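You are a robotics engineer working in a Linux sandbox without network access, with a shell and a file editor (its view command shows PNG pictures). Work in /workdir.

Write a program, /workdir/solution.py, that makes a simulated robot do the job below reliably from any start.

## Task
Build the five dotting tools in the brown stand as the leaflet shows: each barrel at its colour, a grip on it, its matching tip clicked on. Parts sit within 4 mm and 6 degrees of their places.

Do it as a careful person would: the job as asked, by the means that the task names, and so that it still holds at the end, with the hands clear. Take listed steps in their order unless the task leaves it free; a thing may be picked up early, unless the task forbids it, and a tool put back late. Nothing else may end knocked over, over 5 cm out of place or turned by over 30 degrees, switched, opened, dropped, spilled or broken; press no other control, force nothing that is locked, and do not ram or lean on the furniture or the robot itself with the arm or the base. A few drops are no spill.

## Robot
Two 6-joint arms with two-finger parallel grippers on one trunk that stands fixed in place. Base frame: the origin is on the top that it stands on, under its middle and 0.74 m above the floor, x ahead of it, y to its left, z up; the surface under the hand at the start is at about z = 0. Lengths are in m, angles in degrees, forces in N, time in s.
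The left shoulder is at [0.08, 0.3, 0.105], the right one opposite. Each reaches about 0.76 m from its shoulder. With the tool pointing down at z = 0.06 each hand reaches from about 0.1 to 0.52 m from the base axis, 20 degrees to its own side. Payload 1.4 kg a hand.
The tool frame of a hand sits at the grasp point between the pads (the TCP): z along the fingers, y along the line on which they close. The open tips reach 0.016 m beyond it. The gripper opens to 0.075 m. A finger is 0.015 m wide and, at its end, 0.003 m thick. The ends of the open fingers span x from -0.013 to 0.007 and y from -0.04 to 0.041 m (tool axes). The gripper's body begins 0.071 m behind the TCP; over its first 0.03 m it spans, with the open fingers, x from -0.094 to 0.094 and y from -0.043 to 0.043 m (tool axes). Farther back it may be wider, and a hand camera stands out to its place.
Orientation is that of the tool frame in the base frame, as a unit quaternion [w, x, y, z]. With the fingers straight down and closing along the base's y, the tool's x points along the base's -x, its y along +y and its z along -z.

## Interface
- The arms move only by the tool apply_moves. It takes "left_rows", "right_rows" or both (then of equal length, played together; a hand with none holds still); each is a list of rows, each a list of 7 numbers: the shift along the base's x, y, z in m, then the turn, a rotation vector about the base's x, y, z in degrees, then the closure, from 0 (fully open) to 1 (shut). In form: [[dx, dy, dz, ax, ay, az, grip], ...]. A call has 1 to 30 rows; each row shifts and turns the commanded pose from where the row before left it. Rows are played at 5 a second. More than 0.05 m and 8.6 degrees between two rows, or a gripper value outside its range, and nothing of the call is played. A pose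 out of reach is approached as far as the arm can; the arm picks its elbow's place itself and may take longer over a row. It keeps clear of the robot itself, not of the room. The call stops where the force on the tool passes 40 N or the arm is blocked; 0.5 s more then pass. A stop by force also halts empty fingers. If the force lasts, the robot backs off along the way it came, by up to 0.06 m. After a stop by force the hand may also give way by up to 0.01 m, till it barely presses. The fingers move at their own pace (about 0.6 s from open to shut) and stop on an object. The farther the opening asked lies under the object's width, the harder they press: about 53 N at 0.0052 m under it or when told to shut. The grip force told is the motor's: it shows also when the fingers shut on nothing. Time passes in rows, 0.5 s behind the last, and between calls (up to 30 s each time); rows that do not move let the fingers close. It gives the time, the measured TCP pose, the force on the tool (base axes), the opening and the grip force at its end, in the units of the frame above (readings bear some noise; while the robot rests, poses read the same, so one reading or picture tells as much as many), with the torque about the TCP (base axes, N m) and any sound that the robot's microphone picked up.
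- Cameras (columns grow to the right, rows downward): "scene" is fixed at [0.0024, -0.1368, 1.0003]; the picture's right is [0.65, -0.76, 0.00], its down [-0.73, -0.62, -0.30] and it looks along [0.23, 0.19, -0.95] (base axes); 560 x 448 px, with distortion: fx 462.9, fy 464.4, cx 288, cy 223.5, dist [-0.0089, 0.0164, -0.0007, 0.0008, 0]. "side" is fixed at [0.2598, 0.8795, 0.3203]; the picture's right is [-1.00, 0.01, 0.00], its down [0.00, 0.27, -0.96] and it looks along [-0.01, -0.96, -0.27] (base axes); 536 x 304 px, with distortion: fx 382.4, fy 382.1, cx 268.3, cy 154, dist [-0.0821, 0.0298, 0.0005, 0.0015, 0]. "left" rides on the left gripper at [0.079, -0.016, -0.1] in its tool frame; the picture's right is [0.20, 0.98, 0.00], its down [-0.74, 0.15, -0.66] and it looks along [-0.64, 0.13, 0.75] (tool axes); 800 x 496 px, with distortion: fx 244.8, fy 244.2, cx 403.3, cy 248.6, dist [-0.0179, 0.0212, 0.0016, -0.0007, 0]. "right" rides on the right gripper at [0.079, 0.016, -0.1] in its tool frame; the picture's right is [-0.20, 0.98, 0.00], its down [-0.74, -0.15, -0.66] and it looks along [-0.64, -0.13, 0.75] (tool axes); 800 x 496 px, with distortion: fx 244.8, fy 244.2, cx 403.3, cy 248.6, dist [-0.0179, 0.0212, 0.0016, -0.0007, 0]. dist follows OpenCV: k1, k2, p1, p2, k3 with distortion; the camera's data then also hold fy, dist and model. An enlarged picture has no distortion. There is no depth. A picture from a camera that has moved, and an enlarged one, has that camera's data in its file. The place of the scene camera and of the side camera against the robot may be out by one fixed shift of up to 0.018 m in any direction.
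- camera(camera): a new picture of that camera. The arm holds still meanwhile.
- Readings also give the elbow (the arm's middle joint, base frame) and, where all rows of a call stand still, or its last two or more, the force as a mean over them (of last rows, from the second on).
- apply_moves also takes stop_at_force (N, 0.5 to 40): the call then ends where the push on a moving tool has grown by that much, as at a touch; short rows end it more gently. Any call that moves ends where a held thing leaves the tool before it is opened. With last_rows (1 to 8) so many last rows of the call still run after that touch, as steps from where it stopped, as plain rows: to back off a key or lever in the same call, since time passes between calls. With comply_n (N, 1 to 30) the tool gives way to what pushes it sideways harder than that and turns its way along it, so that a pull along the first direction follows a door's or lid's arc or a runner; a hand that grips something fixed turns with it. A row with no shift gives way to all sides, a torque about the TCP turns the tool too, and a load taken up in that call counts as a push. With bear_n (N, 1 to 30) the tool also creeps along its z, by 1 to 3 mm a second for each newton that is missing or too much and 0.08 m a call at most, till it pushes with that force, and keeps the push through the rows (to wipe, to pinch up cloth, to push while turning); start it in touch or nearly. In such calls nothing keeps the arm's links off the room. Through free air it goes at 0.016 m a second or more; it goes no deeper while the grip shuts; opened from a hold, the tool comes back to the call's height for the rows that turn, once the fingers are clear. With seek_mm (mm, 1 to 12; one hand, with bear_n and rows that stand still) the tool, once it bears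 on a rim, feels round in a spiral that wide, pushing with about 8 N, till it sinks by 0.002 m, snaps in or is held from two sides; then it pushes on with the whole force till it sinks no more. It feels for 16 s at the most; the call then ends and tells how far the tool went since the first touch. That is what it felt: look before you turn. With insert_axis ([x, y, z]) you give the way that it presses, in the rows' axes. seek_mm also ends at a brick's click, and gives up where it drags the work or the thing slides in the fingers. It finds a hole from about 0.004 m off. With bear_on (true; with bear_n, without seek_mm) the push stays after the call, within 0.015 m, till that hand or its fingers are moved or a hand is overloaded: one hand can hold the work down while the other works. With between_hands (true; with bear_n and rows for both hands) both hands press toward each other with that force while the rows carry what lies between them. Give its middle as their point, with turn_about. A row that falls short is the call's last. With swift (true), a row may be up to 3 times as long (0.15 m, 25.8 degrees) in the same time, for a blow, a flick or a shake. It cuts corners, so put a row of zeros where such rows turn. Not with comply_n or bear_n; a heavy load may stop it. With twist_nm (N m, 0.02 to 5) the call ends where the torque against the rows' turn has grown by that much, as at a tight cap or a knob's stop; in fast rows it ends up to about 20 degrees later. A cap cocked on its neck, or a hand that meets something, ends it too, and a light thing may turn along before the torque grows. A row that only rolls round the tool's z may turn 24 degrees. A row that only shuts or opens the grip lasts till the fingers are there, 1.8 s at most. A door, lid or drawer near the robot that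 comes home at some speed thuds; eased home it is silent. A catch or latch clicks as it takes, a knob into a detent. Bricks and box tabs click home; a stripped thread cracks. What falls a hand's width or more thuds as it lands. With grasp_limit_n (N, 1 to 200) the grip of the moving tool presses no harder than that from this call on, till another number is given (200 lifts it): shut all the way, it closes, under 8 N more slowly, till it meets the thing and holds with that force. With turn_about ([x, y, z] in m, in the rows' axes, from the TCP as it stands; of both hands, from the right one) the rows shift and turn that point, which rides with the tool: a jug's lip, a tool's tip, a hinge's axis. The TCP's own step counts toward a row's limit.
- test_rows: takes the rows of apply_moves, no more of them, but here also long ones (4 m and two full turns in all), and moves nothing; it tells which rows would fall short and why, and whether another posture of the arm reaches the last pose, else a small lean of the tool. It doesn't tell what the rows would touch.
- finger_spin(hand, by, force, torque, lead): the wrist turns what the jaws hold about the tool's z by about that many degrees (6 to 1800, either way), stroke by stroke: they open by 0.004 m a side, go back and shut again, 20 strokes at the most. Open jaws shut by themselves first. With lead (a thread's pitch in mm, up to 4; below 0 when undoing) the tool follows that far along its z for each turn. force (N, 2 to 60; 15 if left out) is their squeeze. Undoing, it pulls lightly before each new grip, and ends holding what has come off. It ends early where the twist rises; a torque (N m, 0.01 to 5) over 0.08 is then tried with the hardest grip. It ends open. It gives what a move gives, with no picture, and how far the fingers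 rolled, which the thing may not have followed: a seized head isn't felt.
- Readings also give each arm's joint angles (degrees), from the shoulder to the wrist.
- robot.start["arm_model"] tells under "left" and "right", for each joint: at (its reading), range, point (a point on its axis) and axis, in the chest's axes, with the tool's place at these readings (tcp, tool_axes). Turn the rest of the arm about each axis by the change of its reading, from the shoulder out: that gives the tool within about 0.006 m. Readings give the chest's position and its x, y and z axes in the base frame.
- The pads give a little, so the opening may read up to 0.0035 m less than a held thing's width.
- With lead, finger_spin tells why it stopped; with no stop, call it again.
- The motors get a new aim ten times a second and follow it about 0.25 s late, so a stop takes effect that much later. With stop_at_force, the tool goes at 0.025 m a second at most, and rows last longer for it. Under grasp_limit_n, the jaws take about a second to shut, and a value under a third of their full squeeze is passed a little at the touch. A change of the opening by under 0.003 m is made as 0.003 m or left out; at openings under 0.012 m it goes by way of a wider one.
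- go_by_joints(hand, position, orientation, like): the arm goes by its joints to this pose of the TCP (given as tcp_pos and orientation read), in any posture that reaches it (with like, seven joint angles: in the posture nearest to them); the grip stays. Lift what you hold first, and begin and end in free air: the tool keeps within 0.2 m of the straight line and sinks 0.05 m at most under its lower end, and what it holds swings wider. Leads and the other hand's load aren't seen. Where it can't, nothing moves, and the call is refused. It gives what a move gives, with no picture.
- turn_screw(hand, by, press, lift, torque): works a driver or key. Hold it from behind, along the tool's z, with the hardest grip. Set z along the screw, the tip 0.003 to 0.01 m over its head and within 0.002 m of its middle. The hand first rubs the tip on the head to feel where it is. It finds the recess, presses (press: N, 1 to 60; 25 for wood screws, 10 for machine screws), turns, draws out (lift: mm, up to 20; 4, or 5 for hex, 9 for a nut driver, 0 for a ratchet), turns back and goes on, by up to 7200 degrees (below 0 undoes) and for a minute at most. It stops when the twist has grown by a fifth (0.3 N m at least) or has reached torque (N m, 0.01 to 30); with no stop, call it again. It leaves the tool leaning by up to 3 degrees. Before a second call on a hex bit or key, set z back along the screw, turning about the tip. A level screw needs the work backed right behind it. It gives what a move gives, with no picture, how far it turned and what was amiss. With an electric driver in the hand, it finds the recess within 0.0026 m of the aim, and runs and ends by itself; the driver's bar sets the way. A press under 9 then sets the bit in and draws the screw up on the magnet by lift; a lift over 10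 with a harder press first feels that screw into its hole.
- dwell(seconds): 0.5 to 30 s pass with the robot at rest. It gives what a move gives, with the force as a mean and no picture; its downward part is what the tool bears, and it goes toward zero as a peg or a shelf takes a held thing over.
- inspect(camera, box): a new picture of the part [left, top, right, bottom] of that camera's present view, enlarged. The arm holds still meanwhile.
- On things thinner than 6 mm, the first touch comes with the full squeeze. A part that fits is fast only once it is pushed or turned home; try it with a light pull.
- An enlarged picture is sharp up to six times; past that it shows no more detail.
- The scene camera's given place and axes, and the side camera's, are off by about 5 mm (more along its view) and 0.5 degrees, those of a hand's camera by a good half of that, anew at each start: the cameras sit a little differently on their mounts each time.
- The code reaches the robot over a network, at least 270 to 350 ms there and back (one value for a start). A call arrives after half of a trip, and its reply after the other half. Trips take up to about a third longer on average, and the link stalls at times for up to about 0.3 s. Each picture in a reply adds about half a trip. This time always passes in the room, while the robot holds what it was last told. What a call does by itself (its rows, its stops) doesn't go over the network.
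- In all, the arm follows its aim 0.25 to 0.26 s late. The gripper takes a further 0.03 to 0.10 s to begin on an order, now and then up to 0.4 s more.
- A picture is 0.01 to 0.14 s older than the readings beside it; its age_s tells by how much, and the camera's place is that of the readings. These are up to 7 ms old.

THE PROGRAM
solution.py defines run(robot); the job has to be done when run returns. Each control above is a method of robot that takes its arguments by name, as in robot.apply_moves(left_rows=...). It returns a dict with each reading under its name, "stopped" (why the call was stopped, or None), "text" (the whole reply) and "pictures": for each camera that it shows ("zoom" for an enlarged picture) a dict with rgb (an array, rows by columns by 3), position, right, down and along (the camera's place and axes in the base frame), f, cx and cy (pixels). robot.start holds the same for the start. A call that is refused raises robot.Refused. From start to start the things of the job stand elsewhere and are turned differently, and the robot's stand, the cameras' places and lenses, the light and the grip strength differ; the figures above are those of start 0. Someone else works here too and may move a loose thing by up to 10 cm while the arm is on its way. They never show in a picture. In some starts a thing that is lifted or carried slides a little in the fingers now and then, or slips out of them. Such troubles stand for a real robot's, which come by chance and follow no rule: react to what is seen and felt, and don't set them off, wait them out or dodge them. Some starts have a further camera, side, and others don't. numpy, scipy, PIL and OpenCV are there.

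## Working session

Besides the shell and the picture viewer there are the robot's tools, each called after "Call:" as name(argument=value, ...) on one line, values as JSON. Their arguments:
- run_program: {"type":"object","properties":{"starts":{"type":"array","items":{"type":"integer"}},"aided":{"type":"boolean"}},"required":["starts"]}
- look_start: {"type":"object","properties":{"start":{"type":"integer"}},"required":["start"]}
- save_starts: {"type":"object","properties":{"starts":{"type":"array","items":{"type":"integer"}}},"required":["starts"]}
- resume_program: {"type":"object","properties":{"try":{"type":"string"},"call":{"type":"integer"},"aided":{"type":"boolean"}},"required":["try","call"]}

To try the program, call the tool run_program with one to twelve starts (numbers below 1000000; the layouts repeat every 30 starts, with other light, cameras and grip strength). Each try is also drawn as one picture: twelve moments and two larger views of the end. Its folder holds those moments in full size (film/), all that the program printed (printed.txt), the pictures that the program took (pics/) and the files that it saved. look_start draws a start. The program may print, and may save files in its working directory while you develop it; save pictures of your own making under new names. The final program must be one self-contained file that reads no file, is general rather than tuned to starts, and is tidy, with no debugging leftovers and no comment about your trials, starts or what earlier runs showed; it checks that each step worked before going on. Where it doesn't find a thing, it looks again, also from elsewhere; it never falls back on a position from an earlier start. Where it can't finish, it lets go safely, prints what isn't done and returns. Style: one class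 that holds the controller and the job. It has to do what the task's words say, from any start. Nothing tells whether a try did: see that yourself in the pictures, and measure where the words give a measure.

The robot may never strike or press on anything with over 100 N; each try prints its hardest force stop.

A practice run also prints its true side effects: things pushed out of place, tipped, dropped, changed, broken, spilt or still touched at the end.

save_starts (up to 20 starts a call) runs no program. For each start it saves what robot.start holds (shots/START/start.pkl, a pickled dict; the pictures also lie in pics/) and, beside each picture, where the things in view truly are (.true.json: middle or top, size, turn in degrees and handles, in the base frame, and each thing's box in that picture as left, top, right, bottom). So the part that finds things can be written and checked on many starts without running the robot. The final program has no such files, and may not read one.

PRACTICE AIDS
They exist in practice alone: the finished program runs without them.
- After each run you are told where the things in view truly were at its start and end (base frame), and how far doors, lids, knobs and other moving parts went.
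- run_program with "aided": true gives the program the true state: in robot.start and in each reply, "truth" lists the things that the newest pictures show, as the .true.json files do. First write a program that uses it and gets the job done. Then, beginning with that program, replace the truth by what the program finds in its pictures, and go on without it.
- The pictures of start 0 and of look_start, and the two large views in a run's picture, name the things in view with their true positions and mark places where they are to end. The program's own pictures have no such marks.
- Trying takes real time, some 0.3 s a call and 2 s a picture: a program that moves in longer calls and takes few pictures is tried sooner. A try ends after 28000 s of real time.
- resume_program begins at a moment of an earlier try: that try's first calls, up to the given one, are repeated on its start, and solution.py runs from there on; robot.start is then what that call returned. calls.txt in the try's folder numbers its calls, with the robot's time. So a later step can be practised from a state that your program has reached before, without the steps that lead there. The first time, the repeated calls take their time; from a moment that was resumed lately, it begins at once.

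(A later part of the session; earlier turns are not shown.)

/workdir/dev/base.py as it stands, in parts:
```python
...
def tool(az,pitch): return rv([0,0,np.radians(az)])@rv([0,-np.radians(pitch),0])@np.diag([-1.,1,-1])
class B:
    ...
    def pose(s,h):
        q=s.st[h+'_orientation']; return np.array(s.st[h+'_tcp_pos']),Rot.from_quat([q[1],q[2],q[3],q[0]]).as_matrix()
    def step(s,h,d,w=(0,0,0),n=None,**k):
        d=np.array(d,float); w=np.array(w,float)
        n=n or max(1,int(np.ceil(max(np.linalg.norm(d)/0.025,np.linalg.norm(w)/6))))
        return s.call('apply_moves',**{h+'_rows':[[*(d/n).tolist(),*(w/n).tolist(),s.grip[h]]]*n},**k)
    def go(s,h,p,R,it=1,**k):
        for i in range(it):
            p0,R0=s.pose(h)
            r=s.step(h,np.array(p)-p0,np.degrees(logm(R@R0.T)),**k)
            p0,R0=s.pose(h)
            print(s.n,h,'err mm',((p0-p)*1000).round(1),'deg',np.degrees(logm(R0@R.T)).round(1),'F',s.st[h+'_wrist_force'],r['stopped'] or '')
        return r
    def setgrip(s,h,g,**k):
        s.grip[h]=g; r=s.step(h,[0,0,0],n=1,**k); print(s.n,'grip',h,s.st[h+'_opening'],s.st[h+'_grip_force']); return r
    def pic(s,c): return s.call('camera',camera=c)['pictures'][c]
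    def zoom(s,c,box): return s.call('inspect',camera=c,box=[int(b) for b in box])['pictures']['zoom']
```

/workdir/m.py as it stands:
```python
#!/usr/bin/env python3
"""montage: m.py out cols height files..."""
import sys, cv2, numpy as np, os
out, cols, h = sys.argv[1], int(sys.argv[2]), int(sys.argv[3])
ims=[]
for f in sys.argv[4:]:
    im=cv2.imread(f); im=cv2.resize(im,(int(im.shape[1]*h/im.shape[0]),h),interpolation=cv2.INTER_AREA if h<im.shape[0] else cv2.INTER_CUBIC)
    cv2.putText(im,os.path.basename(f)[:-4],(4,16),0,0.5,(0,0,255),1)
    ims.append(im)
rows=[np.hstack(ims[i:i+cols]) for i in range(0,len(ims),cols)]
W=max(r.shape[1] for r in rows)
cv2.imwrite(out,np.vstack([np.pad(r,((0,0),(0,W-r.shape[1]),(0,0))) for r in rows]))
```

Call:
run_program(starts=[0])

```text
start 0: the program ran to its end; ended at 86 s after 71 calls; force stops 0; side effects: none; picture: runs/004_start0/film.png
truly, at the start (base frame, m): red tool barrel middle [0.319, 0.323, 0.024], turned 90.0 degrees; white ribbed grip middle [0.376, -0.131, 0.024], turned -54.0 degrees; yellow tool barrel middle [0.319, 0.407, 0.024], turned 90.0 degrees; white ribbed grip middle [0.348, -0.163, 0.024], turned -90.0 degrees; green tool barrel middle [0.319, 0.239, 0.024], turned 90.0 degrees; white ribbed grip middle [0.368, -0.214, 0.024], turned 72.0 degrees; blue tool barrel middle [0.319, 0.365, 0.024], turned 90.0 degrees; white ribbed grip middle [0.348, -0.247, 0.024], turned -90.0 degrees; purple tool barrel middle [0.319, 0.281, 0.024], turned 90.0 degrees; white ribbed grip middle [0.37, -0.358, 0.007], turned 13.0 degrees; red ball tip middle [0.234, -0.264, 0.014], turned -106.0 degrees; yellow ball tip middle [0.222, -0.13, 0.014], turned -55.0 degrees; green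 ball tip middle [0.235, -0.33, 0.014], turned 75.0 degrees; blue ball tip middle [0.185, -0.137, 0.005], turned 147.0 degrees; purple ball tip middle [0.232, -0.186, 0.015], turned -85.0 degrees; tool work board middle [0.348, 0.059, 0.012], turned -90.0 degrees
truly, at the end (base frame, m): red tool barrel middle [0.319, 0.323, 0.024], turned 90.0 degrees; white ribbed grip middle [0.376, -0.131, 0.024], turned -54.0 degrees; yellow tool barrel middle [0.319, 0.407, 0.024], turned 90.0 degrees; white ribbed grip middle [0.348, -0.163, 0.024], turned -90.0 degrees; green tool barrel middle [0.319, 0.239, 0.024], turned 90.0 degrees; white ribbed grip middle [0.368, -0.214, 0.024], turned 72.0 degrees; blue tool barrel middle [0.319, 0.365, 0.024], turned 90.0 degrees; white ribbed grip middle [0.348, -0.247, 0.024], turned -90.0 degrees; purple tool barrel middle [0.319, 0.281, 0.024], turned 90.0 degrees; white ribbed grip middle [0.37, -0.358, 0.007], turned 13.0 degrees; yellow ball tip middle [0.222, -0.13, 0.014], turned -55.0 degrees; green ball tip middle [0.235, -0.33, 0.014], turned 75.0 degrees; blue ball tip middle [0.185, -0.137, 0.005], turned 147.0 degrees; purple ball tip middle [0.232, -0.186, 0.015], turned -85.0 degrees; brown tool stand middle [0.308, 0.059, 0.029], turned -90.0 degrees; tool work board middle [0.348, 0.059, 0.012], turned -90.0 degrees
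5, 0.1] 
22 left err mm [0.5 0.3 1.4] deg [ 0.1 -0.   0.3] F [1.7, -1.7, 1.8] 
23 left err mm [-0.6  0.5 -0.4] deg [0.2 0.1 0.3] F [0.9, -1.2, 1.1] 
24 left err mm [ 0.4 -0.1 -0.1] deg [ 0.3  0.1 -0.1] F [-1.6, 1.6, -0.8] 
26 left err mm [ 0.3 -0.6 -0.8] deg [ 0.3  0.2 -0.2] F [-1.4, 1.9, -1.2] 
27 left err mm [ 0.2 -0.6  0.3] deg [ 0.   0.  -0.2] F [0.7, -0.8, 0.4] 
0 1 [1.  0.1 0.1] [-0.11 -0.13  0.08] [0.3, -1.7, -3.1]
0 1 [ 1.   0.7 -0.7] [0.05 0.15 0.01] [-1.5, -0.1, 0.3]
0 1 [ 0.5 -0.1  0.4] [-0.09 -0.07  0.11] [-2.1, 0.8, -1.0]
0 1 [1.1 0.1 0.3] [0. 0. 0.] [-0.1, 1.0, -1.9]
0 -1 [-0.6 -0.6 -0.1] [ 0.04 -0.08 -0.12] [0.8, -0.6, 0.0]
0 -1 [-1.2  0.   0. ] [-0.03  0.01 -0.15] [2.8, -2.5, 0.7]
0 -1 [-1.   0.   0.6] [-0.05 -0.15 -0.01] [2.1, -1.1, 0.7]
0 -1 [ 0.  -0.1  0. ] [0. 0. 0.] [1.0, -0.9, -0.3]
1 1 [-0.3  0.3  0.5] [0. 0. 0.] [0.7, -0.7, 0.5]
1 1 [ 0.   0.5 -0.4] [0. 0. 0.] [1.8, -1.4, 0.4]
1 1 [-0.4  2.  -0.8] [0.05 0.05 0.18] [0.4, -0.9, 0.4]
1 1 [-0.2  0.7  0.7] [-0.09 -0.07  0.11] [0.6, -1.7, -0.1]
1 -1 [0.3 0.1 0.2] [ 0.03  0.09 -0.02] [-0.8, 0.1, -0.9]
1 -1 [ 0.  -1.4 -0.6] [ 0.03 -0.01 -0.24] [-1.5, 0.0, -0.6]
1 -1 [-0.4 -0.7 -0.7] [ 0.13  0.16 -0.13] [-0.8, 1.3, -0.2]
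1 -1 [0.  0.  0.1] [0. 0. 0.] [-0.8, 1.2, 0.1]
2 1 [ 0.7 -0.9  1.6] [-0.15 -0.22  0.1 ] [-0.8, 0.0, -1.0]
2 1 [-0.8 -0.9  1. ] [ 0.09  0.07 -0.11] [-0.1, 0.1, -1.0]
2 1 [0.8 0.5 1.1] [-0.06 -0.08  0.26] [0.1, -0.5, -1.6]
2 1 [-0.3 -0.2  1.1] [-0.03  0.01 -0.15] [1.5, -1.2, 0.3]
2 -1 [-0.2  0.3 -0.2] [ 0.03 -0.01  0.15] [1.2, -1.3, 0.5]
2 -1 [ 0.1  0.2 -2. ] [0.14 0.12 0.07] [-0.1, 0.6, 0.3]
2 -1 [-0.1  0.1 -0.7] [0. 0. 0.] [-0.2, 0.3, 1.7]
2 -1 [-0.5 -0.1 -1.1] [-0.03  0.01 -0.15] [-1.0, 1.4, 0.0]
54 left err mm [-0.1 -0.6  0.3] deg [-0.1 -0.3  0.2] F [-2.2, 0.7, -0.5] 
55 grip left 0.0379 0.2
57 grip left 0.0 40.8
59 right err mm [-0.8 -0.3 -0.6] deg [-0.2  0.3 -0.2] F [3.8, 1.0, 1.4] 
60 right err mm [ -1.5 -28.3   5.2] deg [ 0.8 -0.9 -0.8] F [-4.1, -4.1, -1.9] 
61 right err mm [ -2.1 -26.    2.3] deg [ 0.8 -0.7 -0.8] F [2.5, 1.9, 1.5] 
63 right err mm [ 0.2 -1.2 -0.4] deg [-0.2  0.  -0.1] F [2.9, 2.8, 0.5] 
64 right err mm [0.  0.5 1.1] deg [ 0.  -0.2  0.1] F [-1.2, -2.3, -1.3] 
66 right err mm [-0.3  0.1 -1.7] deg [-0.1  0.2  0.4] F [3.0, 2.6, 0.4] 
67 right err mm [-0.2  0.4 -1. ] deg [-0.   0.  -0.1] F [-0.2, -1.0, -0.4] 
69 right err mm [-0.5  0.2  1.3] deg [-0.  -0.1  0.1] F [-1.0, -3.8, -1.3] 
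70 right err mm [0.4 0.6 0.6] deg [ 0.2 -0.2 -0. ] F [-0.7, -1.8, -1.1]
```

```bash
cd /workdir; head -22 runs/004_start0/printed.txt; ls runs/004_start0 runs/004_start0/pics | tr '\n' ' '; ./m.py v/a.png 2 420 $(ls runs/004_start0/pics/*_left.png | tail -n +2)
```

```text
1 left err mm [-0.3  0.  -0.6] deg [0.2 0.2 0.3] F [3.5, -1.0, 2.4] 
2 left err mm [-0.7 -0.4  1.8] deg [-0.2  0.1 -0.4] F [-3.7, 1.7, -2.7] 
3 left err mm [-0.4 -0.1 -1.3] deg [ 0.  -0.2 -0. ] F [2.4, -1.7, 1.4] 
4 left err mm [ 1.1 -0.4  1.4] deg [-0.  -0.3 -0. ] F [-1.3, 1.0, -1.3] 
6 left err mm [ 0.4  1.4 -1.4] deg [0.1 0.4 0.5] F [-0.9, 1.4, 0.3] 
7 left err mm [-0.9 -0.9 -0.5] deg [ 0.   0.1 -0.1] F [1.8, -0.2, -1.1] 
8 left err mm [-0.1 -0.1  0.3] deg [-0.   0.  -0.1] F [-0.1, 0.2, -0.8] 
10 left err mm [0.2 0.7 0.2] deg [ 0.1 -0.1 -0.2] F [1.5, -2.0, 0.4] 
11 left err mm [-0.1  0.6 -0.1] deg [ 0.1 -0.1 -0.2] F [1.0, -1.0, 0.6] 
12 left err mm [ 0.5 -1.1  0.8] deg [ 0.1 -0.1  0.3] F [0.7, 0.4, 1.7] 
14 left err mm [ 0.5  0.5 -0.5] deg [-0.2  0.1  0. ] F [0.4, -0.7, 2.0] 
15 left err mm [-0.2 -0.1 -1. ] deg [-0.1  0.3 -0.1] F [0.9, -0.2, 0.5] 
16 left err mm [-0.2 -0.9  1.3] deg [ 0.1 -0.2 -0.1] F [-1.2, 1.0, -0.9] 
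18 left err mm [-0.3  0.5  0.3] deg [ 0.  -0.1 -0.1] F [0.4, 1.5, -1.4] 
19 left err mm [-0.1  0.6 -0.4] deg [ 0.  -0.1 -0.1] F [-0.1, -0.3, 0.9] 
20 left err mm [-0.3 -0.5 -0.4] deg [ 0.1 -0.2 -0.2] F [-0.3, 1.5, 0.1] 
22 left err mm [0.5 0.3 1.4] deg [ 0.1 -0.   0.3] F [1.7, -1.7, 1.8] 
23 left err mm [-0.6  0.5 -0.4] deg [0.2 0.1 0.3] F [0.9, -1.2, 1.1] 
24 left err mm [ 0.4 -0.1 -0.1] deg [ 0.3  0.1 -0.1] F [-1.6, 1.6, -0.8] 
26 left err mm [ 0.3 -0.6 -0.8] deg [ 0.3  0.2 -0.2] F [-1.4, 1.9, -1.2] 
27 left err mm [ 0.2 -0.6  0.3] deg [ 0.   0.  -0.2] F [0.7, -0.8, 0.4] 
0 1 [1.  0.1 0.1] [-0.11 -0.13  0.08] [0.3, -1.7, -3.1]
runs/004_start0: calls.txt film film.png log.jsonl pics printed.txt solution.py  runs/004_start0/pics: 000_left.json 000_left.png 000_right.json 000_right.png 000_scene.json 000_scene.png 000_side.json 000_side.png 006_left.json 006_left.png 011_left.json 011_left.png 015_left.json 015_left.png 020_left.json 020_left.png 025_left.json 025_left.png 030_left.json 030_left.png 062_zoom.json 062_zoom.png 063_zoom.json 063_zoom.png 067_zoom.json 067_zoom.png 070_zoom.json 070_zoom.png 075_right.json 075_right.png 078_right.json 078_right.png 082_right.json 082_right.png 086_right.json 086_right.png 
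```

View /workdir/v/a.png

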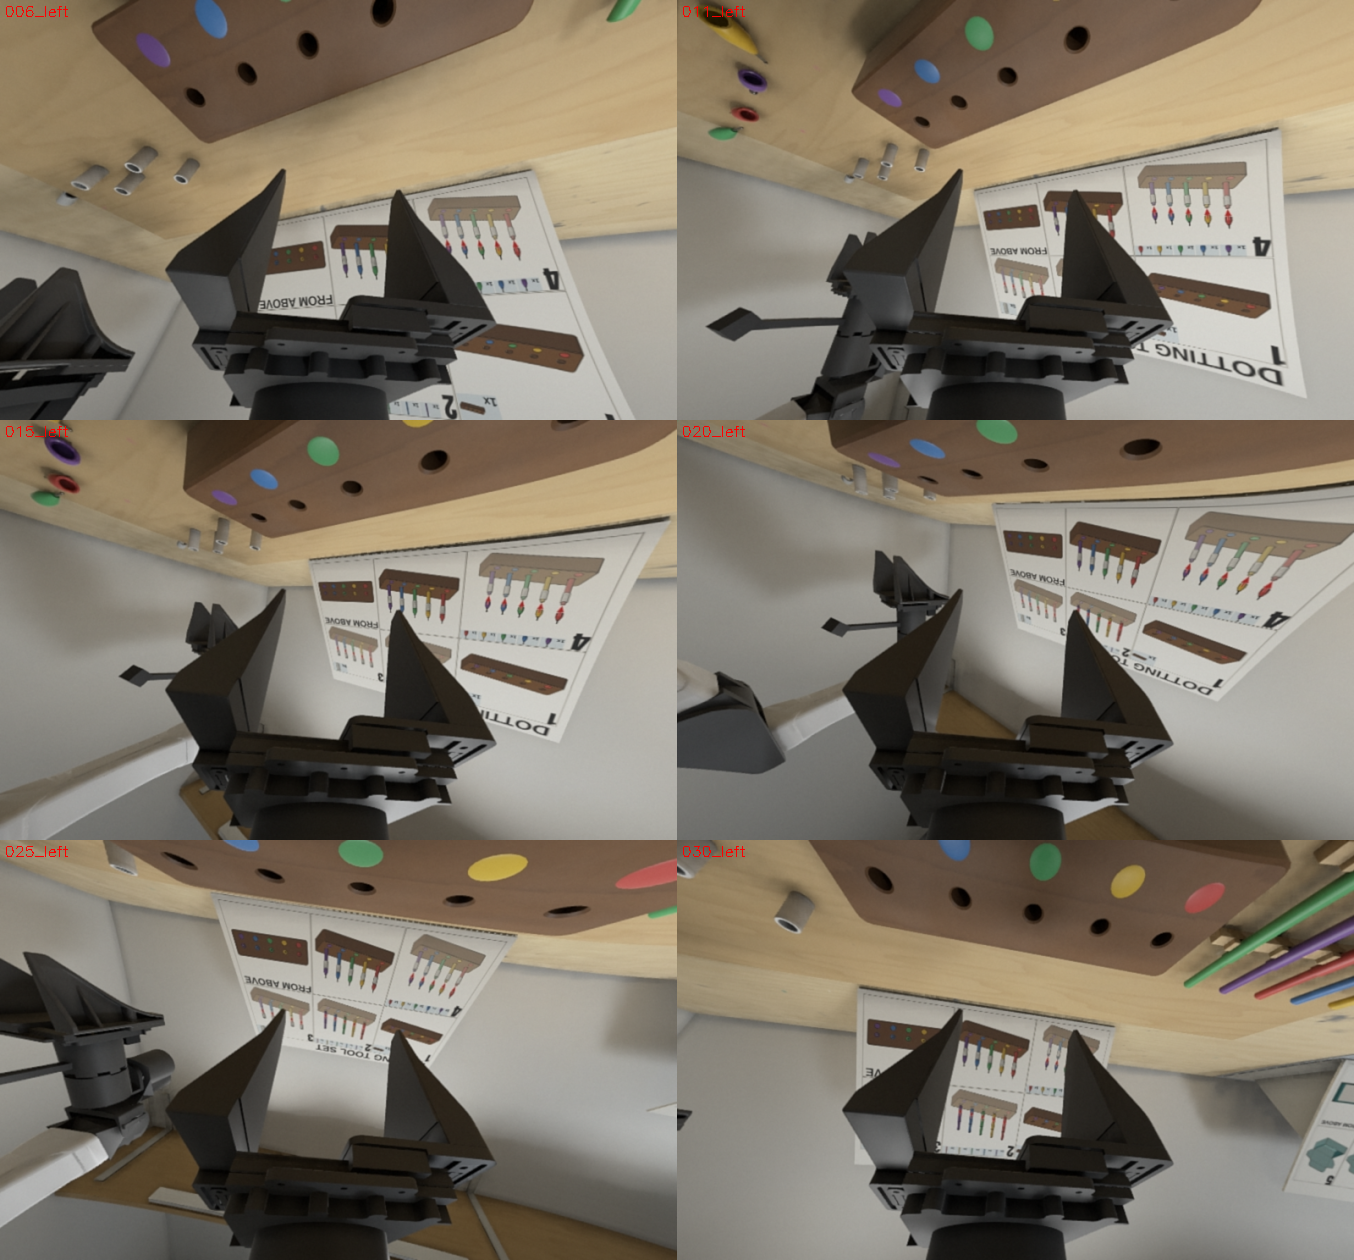

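```bash
cd /workdir; ./m.py v/a.png 2 450 runs/004_start0/pics/*_zoom.png
```

```text
(no output)
```

View /workdir/v/a.png

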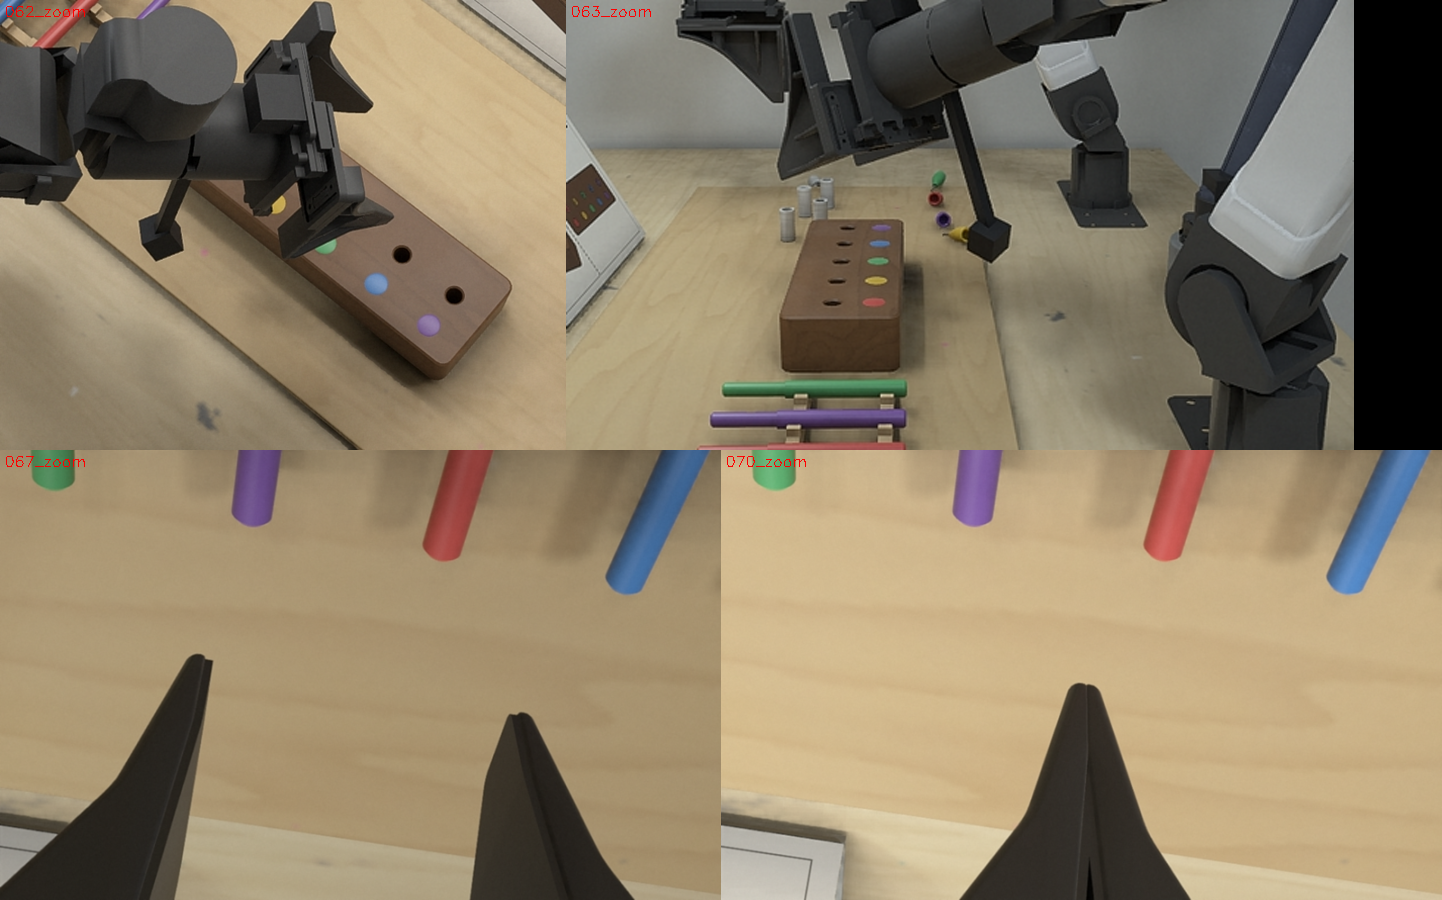

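```bash
cd /workdir; cat > dev/vis.py <<'E'
import numpy as np, cv2, json
from scipy.spatial.transform import Rotation as Rot
np.set_printoptions(precision=4,suppress=True,linewidth=200)
def load(f):
    d=json.load(open(f[:-4]+'.json')); d['rgb']=cv2.imread(f)[:,:,::-1].copy(); return d
class Cam:
    def __init__(s,d):
        s.p=np.array(d['position']); s.R=Rot.from_matrix(np.array([d['right'],d['down'],d['along']]).T).as_matrix()
        s.K=np.array([[d['f'],0,d['cx']],[0,d.get('fy',d['f']),d['cy']],[0,0,1.]]); s.dist=np.array(d.get('dist',[0]*5),float); s.im=d['rgb']
    def proj(s,X):
        Xc=(np.atleast_2d(X)-s.p)@s.R
        return cv2.projectPoints(Xc,np.zeros(3),np.zeros(3),s.K,s.dist)[0].reshape(-1,2)
    def ray(s,uv):
        n=cv2.undistortPoints(np.array(uv,float).reshape(-1,1,2),s.K,s.dist).reshape(-1,2)
        return np.c_[n,np.ones(len(n))]@s.R.T
    def onz(s,uv,z):
        r=s.ray(uv); return s.p+r*((z-s.p[2])/r[:,2])[:,None]
    def ortho(s,x0,x1,y0,y1,z,res):
        xs=np.arange(x1,x0,-res); ys=np.arange(y1,y0,-res)
        X,Y=np.meshgrid(xs,ys,indexing='ij'); P=np.c_[X.ravel(),Y.ravel(),np.full(X.size,z)]
        Xc=(P-s.p)@s.R; n=Xc[:,:2]/Xc[:,2:]; r2=(n**2).sum(1); k1,k2,p1,p2,k3=s.dist
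        g=1+k1*r2+k2*r2**2
        u=n[:,0]*g+2*p1*n[:,0]*n[:,1]+p2*(r2+2*n[:,0]**2); v=n[:,1]*g+p1*(r2+2*n[:,1]**2)+2*p2*n[:,0]*n[:,1]
        u=u*s.K[0,0]+s.K[0,2]; v=v*s.K[1,1]+s.K[1,2]; u[Xc[:,2]<0]=-10
        return cv2.remap(s.im,u.reshape(X.shape).astype('f'),v.reshape(X.shape).astype('f'),cv2.INTER_CUBIC)
E
cat > dev/g1.py <<'E'
from vis import *
c=Cam(load('../runs/003_start0/pics/002_zoom.png'))
o=c.ortho(0.24,0.38,-0.08,0.2,0.049,0.0002)
cv2.imwrite('../v/a.png',o[:,:,::-1])
g=o.astype(float); v=g.max(2)
def blobs(m):
    n,l,st,ce=cv2.connectedComponentsWithStats(m.astype('uint8'))
    return [(0.38-ce[i][1]*.0002,0.2-ce[i][0]*.0002,2*np.sqrt(st[i,4]/np.pi)*.2) for i in range(1,n) if 500<st[i,4]<9000 and 0.8<st[i,2]/st[i,3]<1.2]
print(np.array(blobs(v<45))); print(np.array(blobs(v<95))); print(np.array(blobs(v>140)))
E
cd dev; python3 g1.py
```

```text
[[ 0.33    0.1652 11.3243]
 [ 0.3299  0.1187 11.358 ]
 [ 0.3298  0.0723 11.3916]
 [ 0.3296  0.0258 11.4785]
 [ 0.3294 -0.0205 11.5161]]
[[ 0.3305  0.1657 13.8216]
 [ 0.3304  0.1191 13.7681]
 [ 0.3303  0.0725 13.7755]
 [ 0.3301  0.0261 13.9226]
 [ 0.3299 -0.0204 13.9061]]
[[ 0.3022  0.1657 16.5191]
 [ 0.302   0.1191 16.3704]
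 [ 0.3022  0.0725 14.7313]
 [ 0.3018  0.0261 15.2093]
 [ 0.3018 -0.0203 14.2014]]
```

View /workdir/v/a.png

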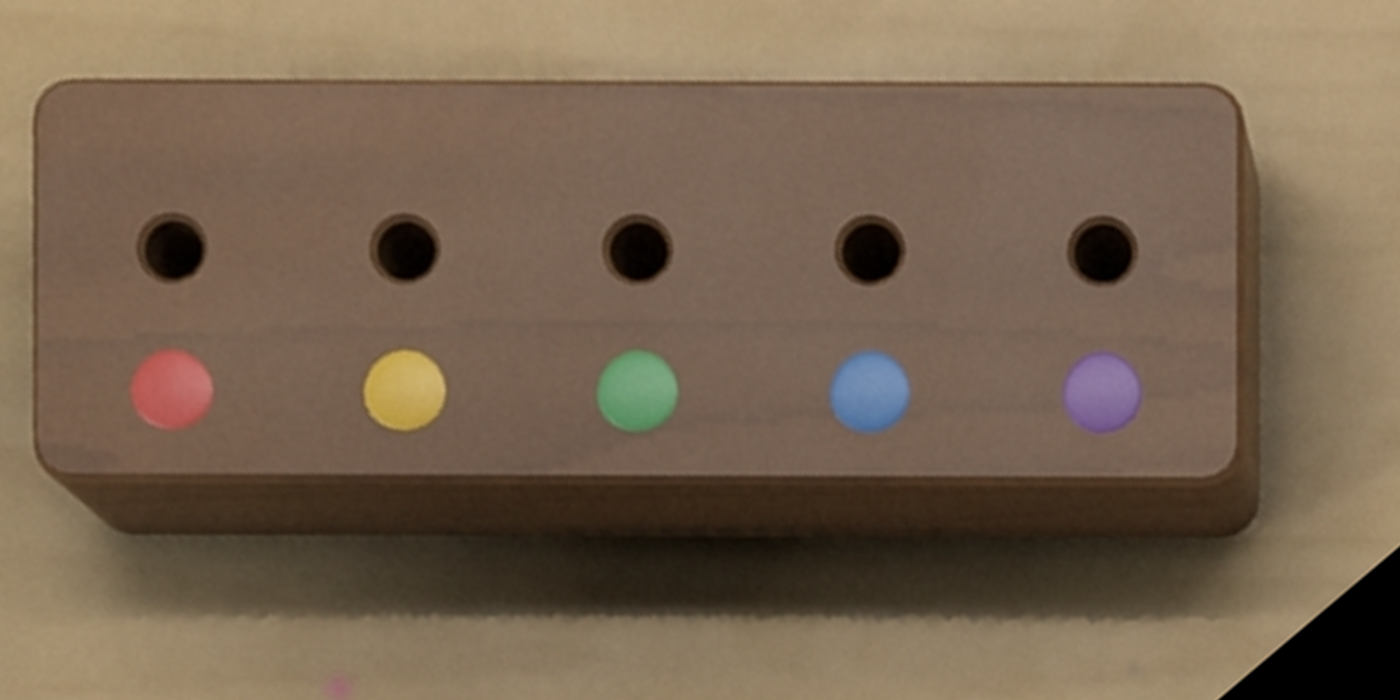

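```bash
cd /workdir; cat > dev/pnp.py <<'E'
from vis import *
from scipy.optimize import least_squares
from scipy.ndimage import map_coordinates
import glob,sys
HUE=dict(red=358,yellow=48,green=138,blue=213,purple=268)
ORD=['red','yellow','green','blue','purple']
def rv(v): return Rot.from_rotvec(v).as_matrix()
def fit(c,sx,sy,dbg=None):
    hsv=cv2.cvtColor(c.im.astype('f')/255,cv2.COLOR_RGB2HSV)
    P=[];U=[]
    H,W=c.im.shape[:2]
    for i,n in enumerate(ORD):
        X=np.array([sx-0.022,sy+0.046*(2-i),0.049]); 
        if (X-c.p)@c.R[:,2]<0.02: continue
        u=c.proj(X)[0]
        dh=np.abs((hsv[...,0]-HUE[n]+180)%360-180)
        m=(dh<(9 if n in('red','yellow') else 30))&(hsv[...,1]>(0.5 if n=='yellow' else 0.4 if n=='red' else 0.25))&(hsv[...,2]>0.3)
        k,l,st,ce=cv2.connectedComponentsWithStats(m.astype('uint8'))
        cand=[j for j in range(1,k) if st[j,4]>100 and np.linalg.norm(ce[j]-u)<45 and st[j,1]>0]
        if cand: j=min(cand,key=lambda j:np.linalg.norm(ce[j]-u)); P.append(X);U.append(ce[j])
    p0,R0=c.p.copy(),c.R.copy()
    def setx(x): c.p=p0+x[:3]; c.R=rv(x[3:])@R0
    def f(x): setx(x); return np.r_[(c.proj(np.array(P))-np.array(U)).ravel(),x[:3]/0.004,x[3:]/0.05]
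    x=least_squares(f,np.zeros(6),x_scale=[.001]*3+[.01]*3).x
    # edges
    a=np.linspace(0,2*np.pi,32,endpoint=False); ci=np.c_[np.cos(a),np.sin(a),0*a]
    X=[];N=[];kind=[]
    for i in range(5):
        X.append(np.array([sx-0.022,sy+0.046*(2-i),0.049])+0.008*ci);N.append(ci);kind+=[0]*32
        X.append(np.array([sx+0.006,sy+0.046*(2-i),0.049])+0.0068*ci);N.append(ci);kind+=[1]*32
    ys=np.linspace(-.11,.11,60); X.append(np.c_[sx+0.0395+0*ys,sy+ys,0.049+0*ys]); N.append(np.tile([1.,0,0],(60,1))); kind+=[2]*60
    X=np.vstack(X);N=np.vstack(N);kind=np.array(kind); T=np.cross([0,0,1],N)
    im=cv2.GaussianBlur(np.log(c.im.astype('f')+20),(0,0),0.7)
    for rng in (8,5,3,2,2):
        setx(x); u=c.proj(X); t=c.proj(X+T*1e-4)-u; n=np.c_[t[:,1],-t[:,0]]; n/=np.linalg.norm(n,axis=1)[:,None]
        n*=np.sign(((c.proj(X+N*1e-4)-u)*n).sum(1))[:,None]
        ok=(u[:,0]>8)&(u[:,0]<W-8)&(u[:,1]>rng+1)&(u[:,1]<H-8)&((X-c.p)@c.R[:,2]>0.02)
        ok&=(kind!=1)|(((c.p-X)*N).sum(1)>0)
        s=np.arange(-rng,rng+.01,0.25); q=u[:,None]+s[None,:,None]*n[:,None]
        pr=np.stack([map_coordinates(im[...,k],[q[...,1],q[...,0]],order=1) for k in range(3)],-1)
        g=np.gradient(pr,axis=1); sc=np.linalg.norm(g,axis=2); sc[kind>0]=g[kind>0].sum(2)
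        off=s[sc.argmax(1)]; e=u+off[:,None]*n
        def f(x): setx(x); return np.r_[((c.proj(X[ok])-e[ok])*n[ok]).sum(1),x[:3]/0.01,x[3:]/0.1]
        r=least_squares(f,x,x_scale=[.001]*3+[.01]*3,loss='cauchy',f_scale=0.5); x=r.x
    setx(x); res=r.fun[:-6]
    if dbg:
        o=cv2.resize(c.im[:200,:,::-1],None,fx=2,fy=2)
        for p in c.proj(X[ok]): cv2.circle(o,(int(p[0]*2+1),int(p[1]*2+1)),1,(0,255,255),-1)
        dbg.append(o)
    return x,p0,R0,[np.median(res[kind[ok]==k]).round(2) for k in range(3)],np.median(np.abs(res))
if __name__=='__main__':
    dbg=[np.zeros((1,1600,3),'uint8')]
    for f in sorted(glob.glob(sys.argv[1]+'/pics/*_left.png'))[1:]+sorted(glob.glob(sys.argv[1]+'/pics/*_right.png'))[1:]:
        c=Cam(load(f)); 
        try: x,p0,R0,a,b=fit(c,float(sys.argv[2]),float(sys.argv[3]),dbg)
        except Exception as e: print(f,e); continue
        tcp=np.array([0.64*0.079+0.13*0.016+0.075,0,0]); 
        sg=1 if 'left' in f else -1
        Rc=np.array([[.2*sg,.98,0],[-.74,.15*sg,-.66],[-.64,.13*sg,.75]]); t=Rc@-np.array([.079,-.016*sg,-.1])
        print(f[-13:],'dcam',(x[:3]*1000).round(1),'rot',np.degrees(x[3:]).round(2),'dtcp',((c.p+c.R@t-p0-R0@t)*1000).round(1),'rot cam',np.degrees(x[3:]@R0).round(2),a,b.round(2))
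    cv2.imwrite('../v/a.png',cv2.resize(np.vstack(dbg[1:5]),None,fx=.7,fy=.7))
E
cd dev; python3 pnp.py ../runs/004_start0 0.308 0.059
```

```text
/006_left.png dcam [ 1.8 -1.   2.8] rot [ 1.46  0.96 -0.97] dtcp [-0.2 -0.3  0.5] rot cam [ 1.41 -0.04  1.42] [np.float64(-0.17), np.float64(0.48), np.float64(0.01)] 0.23
/011_left.png dcam [-3.6  0.3  1.7] rot [ 1.83 -0.93 -0.52] dtcp [-3.4  0.9  1.3] rot cam [0.16 0.2  2.1 ] [np.float64(-0.06), np.float64(0.59), np.float64(0.01)] 0.26
/015_left.png dcam [-3.1  2.3 -0.2] rot [ 1.85 -1.23 -0.44] dtcp [-3.5  1.6 -0.1] rot cam [ 0.01 -0.47  2.21] [np.float64(-0.01), np.float64(0.59), np.float64(0.23)] 0.26
/020_left.png dcam [-2.2  3.8 -1.6] rot [ 1.89 -1.33 -0.21] dtcp [-3.2  2.3 -1.4] rot cam [ 0.06 -0.93  2.12] [np.float64(-0.2), np.float64(0.24), np.float64(0.03)] 0.27
/025_left.png dcam [-2.5  3.5 -3.2] rot [ 2.16 -0.88 -0.63] dtcp [-3.1  0.8 -1.6] rot cam [-0.53 -1.42  1.88] [np.float64(-0.01), np.float64(0.47), np.float64(0.24)] 0.26
/030_left.png dcam [-6.   0.3 -3. ] rot [ 1.35 -1.25 -1.08] dtcp [-4.7 -0.9  0. ] rot cam [-1.36 -0.77  1.45] [np.float64(0.01), np.float64(1.25), np.float64(0.02)] 0.26
075_right.png dcam [ 0.6 -1.3  2.3] rot [-1.6   1.21  2.36] dtcp [-2.6  0.1 -0.6] rot cam [ 1.74  1.08 -2.32] [np.float64(-0.01), np.float64(0.75), np.float64(0.0)] 0.26
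078_right.png dcam [-3.7 -3.6  0.2] rot [-2.3  -1.1   2.14] dtcp [-5.8 -2.2 -1.3] rot cam [ 0.84  1.13 -3.01] [np.float64(-0.21), np.float64(0.87), np.float64(0.01)] 0.26
082_right.png dcam [-3.8 -5.5 -4.3] rot [-2.65 -2.19  1.88] dtcp [-6.6 -2.7 -4.8] rot cam [ 0.46  1.85 -3.41] [np.float64(-0.19), np.float64(0.94), np.float64(0.25)] 0.25
086_right.png dcam [-5.7 -3.9 -7.5] rot [-3.12 -0.9   2.3 ] dtcp [-6.   1.1 -5.9] rot cam [-0.4   2.43 -3.13] [np.float64(-0.23), np.float64(1.01), np.float64(0.24)] 0.48
```

```bash
cd /workdir; cat >> dev/base.py <<'E'
    def campose(s,h):
        sg=1 if h=='left' else -1
        Rc=Rot.from_matrix(np.array([[.2035*sg,.979,0],[-.738,.153*sg,-.657],[-.643,.134*sg,.754]]).T).as_matrix(); p,R=s.pose(h)
        return p+R@np.array([.079,-.016*sg,-.1]),R@Rc
    def zoomat(s,h,X,half):
        d=s.r.start['pictures'][h]
        p,R=s.campose(h) if h in('left','right') else (d['position'],np.array([d['right'],d['down'],d['along']]).T)
        x=(np.array(X)-p)@R; u=x[:2]/x[2]*d['f']+[d['cx'],d['cy']]; H,W=d['rgb'].shape[:2]
        w=max(W/12,half/x[2]*d['f']*W/H); hh=w*H/W
        u=np.clip(u,[w,hh],[W-w,H-hh])
        return s.zoom(h,[u[0]-w,u[1]-hh,u[0]+w,u[1]+hh])
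    def camto(s,h,c,az,pit,it=1):
        sg=1 if h=='left' else -1; R=tool(az,pit)
        return s.go(h,np.array(c)-R@np.array([.079,-.016*sg,-.1]),R,it=it)
E
cat > dev/e2.py <<'E'
def run(robot):
    b=B(robot)
    b.go('left',[0.33,0.30,0.09],tool(0,-10))
    b.go('left',[0.33,0.281,0.06],tool(0,-20)); b.setgrip('left',0.6)
    b.pic('left'); b.zoomat('left',[0.319,0.281,0.024],0.06)
    b.go('left',[0.33,0.281,0.14],tool(0,0))
    b.go('left',[0.3,0.06,0.15],tool(-45,45),it=2)
    b.go('right',[0.33,-0.25,0.14],tool(10,20))
    b.camto('right',[0.16,-0.1,0.16],55,25)
    b.pic('right'); b.zoomat('right',[0.29,0.07,0.16],0.05)
    b.go('right',[0.3,-0.25,0.14],tool(10,20))
    b.go('right',[0.27,-0.26,0.07],tool(10,0))
    b.pic('right')
    for X in ([0.234, -0.264, 0.014],[0.232, -0.186, 0.015],[0.235, -0.33, 0.014]): b.zoomat('right',X,0.025)
    b.go('right',[0.3,-0.25,0.10],tool(10,30))
    b.go('right',[0.335,-0.25,0.06],tool(10,45)); b.setgrip('right',0.5)
    b.pic('right'); b.zoomat('right',[0.348,-0.247,0.024],0.025)
    b.go('right',[0.3,-0.25,0.10],tool(10,30))
    b.go('right',[0.33,-0.34,0.06],tool(-10,45))
    b.zoomat('right',[0.37, -0.358, 0.007],0.025); b.zoomat('right',[0.235, -0.33, 0.014],0.025)
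E
cat dev/base.py dev/e2.py > solution.py
```

```text
(no output)
```

Call:
run_program(starts=[0])

```text
start 0: the program ran to its end; ended at 34 s after 27 calls; force stops 0; side effects: none; picture: runs/005_start0/film.png
truly, at the start (base frame, m): red tool barrel middle [0.319, 0.323, 0.024], turned 90.0 degrees; white ribbed grip middle [0.376, -0.131, 0.024], turned -54.0 degrees; yellow tool barrel middle [0.319, 0.407, 0.024], turned 90.0 degrees; white ribbed grip middle [0.348, -0.163, 0.024], turned -90.0 degrees; green tool barrel middle [0.319, 0.239, 0.024], turned 90.0 degrees; white ribbed grip middle [0.368, -0.214, 0.024], turned 72.0 degrees; blue tool barrel middle [0.319, 0.365, 0.024], turned 90.0 degrees; white ribbed grip middle [0.348, -0.247, 0.024], turned -90.0 degrees; purple tool barrel middle [0.319, 0.281, 0.024], turned 90.0 degrees; white ribbed grip middle [0.37, -0.358, 0.007], turned 13.0 degrees; red ball tip middle [0.234, -0.264, 0.014], turned -106.0 degrees; yellow ball tip middle [0.222, -0.13, 0.014], turned -55.0 degrees; green ball tip middle [0.235, -0.33, 0.014], turned 75.0 degrees; blue ball tip middle [0.185, -0.137, 0.005], turned 147.0 degrees; purple ball tip middle [0.232, -0.186, 0.015], turned -85.0 degrees; tool work board middle [0.348, 0.059, 0.012], turned -90.0 degrees
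truly, at the end (base frame, m): red tool barrel middle [0.319, 0.323, 0.024], turned 90.0 degrees; white ribbed grip middle [0.376, -0.131, 0.024], turned -54.0 degrees; yellow tool barrel middle [0.319, 0.407, 0.024], turned 90.0 degrees; white ribbed grip middle [0.348, -0.163, 0.024], turned -90.0 degrees; green tool barrel middle [0.319, 0.239, 0.024], turned 90.0 degrees; white ribbed grip middle [0.368, -0.214, 0.024], turned 72.0 degrees; blue tool barrel middle [0.319, 0.365, 0.024], turned 90.0 degrees; white ribbed grip middle [0.348, -0.247, 0.024], turned -90.0 degrees; purple tool barrel middle [0.319, 0.281, 0.024], turned 90.0 degrees; white ribbed grip middle [0.37, -0.358, 0.007], turned 13.0 degrees; red ball tip middle [0.234, -0.264, 0.014], turned -106.0 degrees; yellow ball tip middle [0.222, -0.13, 0.014], turned -55.0 degrees; green ball tip middle [0.235, -0.33, 0.014], turned 75.0 degrees; blue ball tip middle [0.185, -0.137, 0.005], turned 147.0 degrees; purple ball tip middle [0.232, -0.186, 0.015], turned -85.0 degrees; brown tool stand middle [0.308, 0.059, 0.029], turned -90.0 degrees
1 left err mm [ 0.2 -1.   0.2] deg [-0.1  0.2  0.1] F [-2.1, -0.9, 0.0] 
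2 left err mm [ 0.2  1.9 -0.6] deg [ 0.2 -0.4 -0.2] F [-3.2, -0.4, -1.2] 
3 grip left 0.0304 0.0
6 left err mm [ 0.6  1.  -0.3] deg [-0.3  0.1  0.2] F [-0.4, -0.8, -0.2] 
7 left err mm [-0.7 -1.3  0.1] deg [0.3 0.1 0.3] F [-2.1, 1.7, -2.3] 
8 left err mm [ 0.3 -0.5 -0.1] deg [ 0.  -0.1 -0. ] F [0.3, -1.0, 1.0] 
9 right err mm [ 0.5 -0.2 -0.4] deg [-0. -0.  0.] F [1.8, 0.1, 1.4] 
10 right err mm [-1.7 -0.6  0.5] deg [-0.1  0.3 -0.4] F [-0.4, -0.7, -0.4] 
13 right err mm [1.1 1.8 0.7] deg [-0.4 -0.3  0.3] F [-1.9, -1.2, -0.9] 
14 right err mm [-0.2 -0.8  0.5] deg [ 0.1 -0.1 -0. ] F [0.6, 0.4, 0.9] 
19 right err mm [-0.8  0.4 -1.1] deg [ 0.2  0.5 -0.1] F [-0.3, -1.0, -1.1] 
20 right err mm [-0.6  0.5  0.2] deg [-0.2 -0.1 -0.2] F [1.2, -0.2, 1.6] 
21 grip right 0.0379 0.0
24 right err mm [ 0.3  0.4 -0.1] deg [ 0.2 -0.3  0.5] F [-1.6, -0.8, -1.3] 
25 right err mm [-0.2  0.   1.2] deg [-0.1  0.2 -0.2] F [0.8, -0.3, 1.5]
```

```bash
cd /workdir; ls runs/005_start0/pics/*.png | tr '\n' ' '; Z=($(ls runs/005_start0/pics/*_zoom.png)); R=($(ls runs/005_start0/pics/*_right.png)); ./m.py v/a.png 3 330 ${Z[@]} ${R[1]}
```

```text
runs/005_start0/pics/000_left.png runs/005_start0/pics/000_right.png runs/005_start0/pics/000_scene.png runs/005_start0/pics/000_side.png runs/005_start0/pics/004_left.png runs/005_start0/pics/005_zoom.png runs/005_start0/pics/013_right.png runs/005_start0/pics/015_zoom.png runs/005_start0/pics/019_right.png runs/005_start0/pics/020_zoom.png runs/005_start0/pics/021_zoom.png runs/005_start0/pics/022_zoom.png runs/005_start0/pics/027_right.png runs/005_start0/pics/028_zoom.png runs/005_start0/pics/032_zoom.png runs/005_start0/pics/033_zoom.png 
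```

View /workdir/v/a.png

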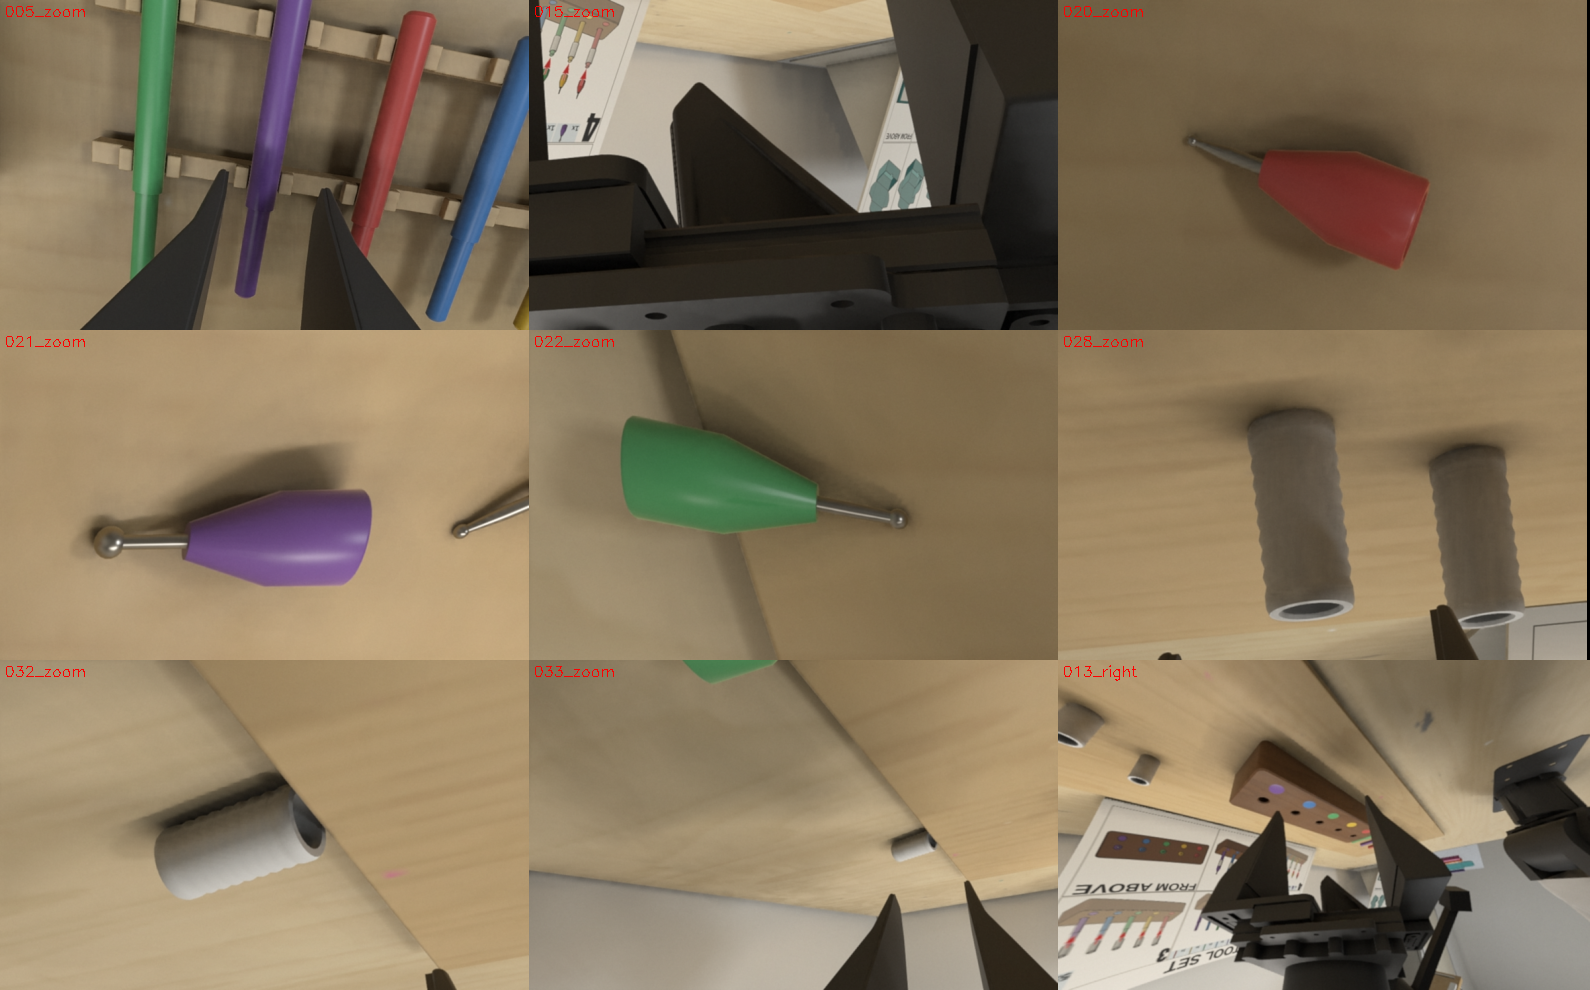

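```bash
cd /workdir; cat >> dev/base.py <<'E'
    def zoompts(s,h,P,m=12):
        d=s.r.start['pictures'][h]; p,R=s.campose(h); H,W=d['rgb'].shape[:2]
        x=(np.array(P)-p)@R; x=x[x[:,2]>0.02]; u=x[:,:2]/x[:,2:]*d['f']+[d['cx'],d['cy']]
        lo=np.clip(u.min(0)-m,0,[W,H]); hi=np.clip(u.max(0)+m,0,[W,H])
        return s.zoom(h,[*lo,*hi])
E
cat > dev/e3.py <<'E'
def run(robot):
    b=B(robot)
    t=robot.start['truth']; bar=[x for x in t if x['name']=='green tool barrel'][0]['centre']
    sx,sy=bar[0]-0.011,bar[1]-0.18
    print('stand',sx,sy)
    P=[[sx+dx,sy+dy,0.049] for dx in (-.035,.04) for dy in (-.105,.105)]
    rs=np.random.RandomState(1)
    for h,sg in (('left',1),('right',-1)):
        b.go(h,[0.3,0.25*sg,0.17],tool(-20*sg,20))
        for (az,pit,d,dy,z) in [(0,0,.075,.1,.22),(20,0,.08,.06,.22),(40,10,.1,.05,.22),(60,20,.12,.0,.22),(30,30,.15,0,.22),(0,30,.15,.03,.22),(-20,25,.14,.05,.22),(10,50,.17,0,.17),(40,50,.17,-.03,.17),(60,50,.19,0,.17),(45,65,.17,-.04,.125),(20,65,.15,0,.12),(25,45,.14,-.06,.16),(70,10,.1,.08,.22),(90,5,.12,.06,.22),(30,20,.11,.02,.2)]:
            a=np.radians(-az*sg); c=np.array([sx-d*np.cos(a),sy+dy*sg-d*np.sin(a),z])
            b.camto(h,c,-az*sg,pit); b.zoompts(h,P)
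        b.camto(h,[sx-.11,sy+.07*sg,.14],-30*sg,50)
        b.zoomat(h,[sx-.01,sy,.049],0.025)
        for v in ([1,2*sg,0],[1,2*sg,0],[-1,-2*sg,0],[-1,-2*sg,0],[0,0,2],[0,0,-2],[2,-sg,0],[-2,sg,0]):
            b.step(h,np.array(v)*0.001); b.zoompts(h,P)
        b.go(h,[0.3,0.3*sg,0.17],tool(0,20))
    b.go('left',[0.3,0.06,0.13],tool(-45,45),it=2)
    b.setgrip('left',0.8)
    b.camto('right',[0.165,-0.075,0.13],45,65)
    b.pic('right'); b.zoomat('right',[0.29,0.07,0.14],0.05)
E
cat dev/base.py dev/e3.py > solution.py
```

```text
(no output)
```

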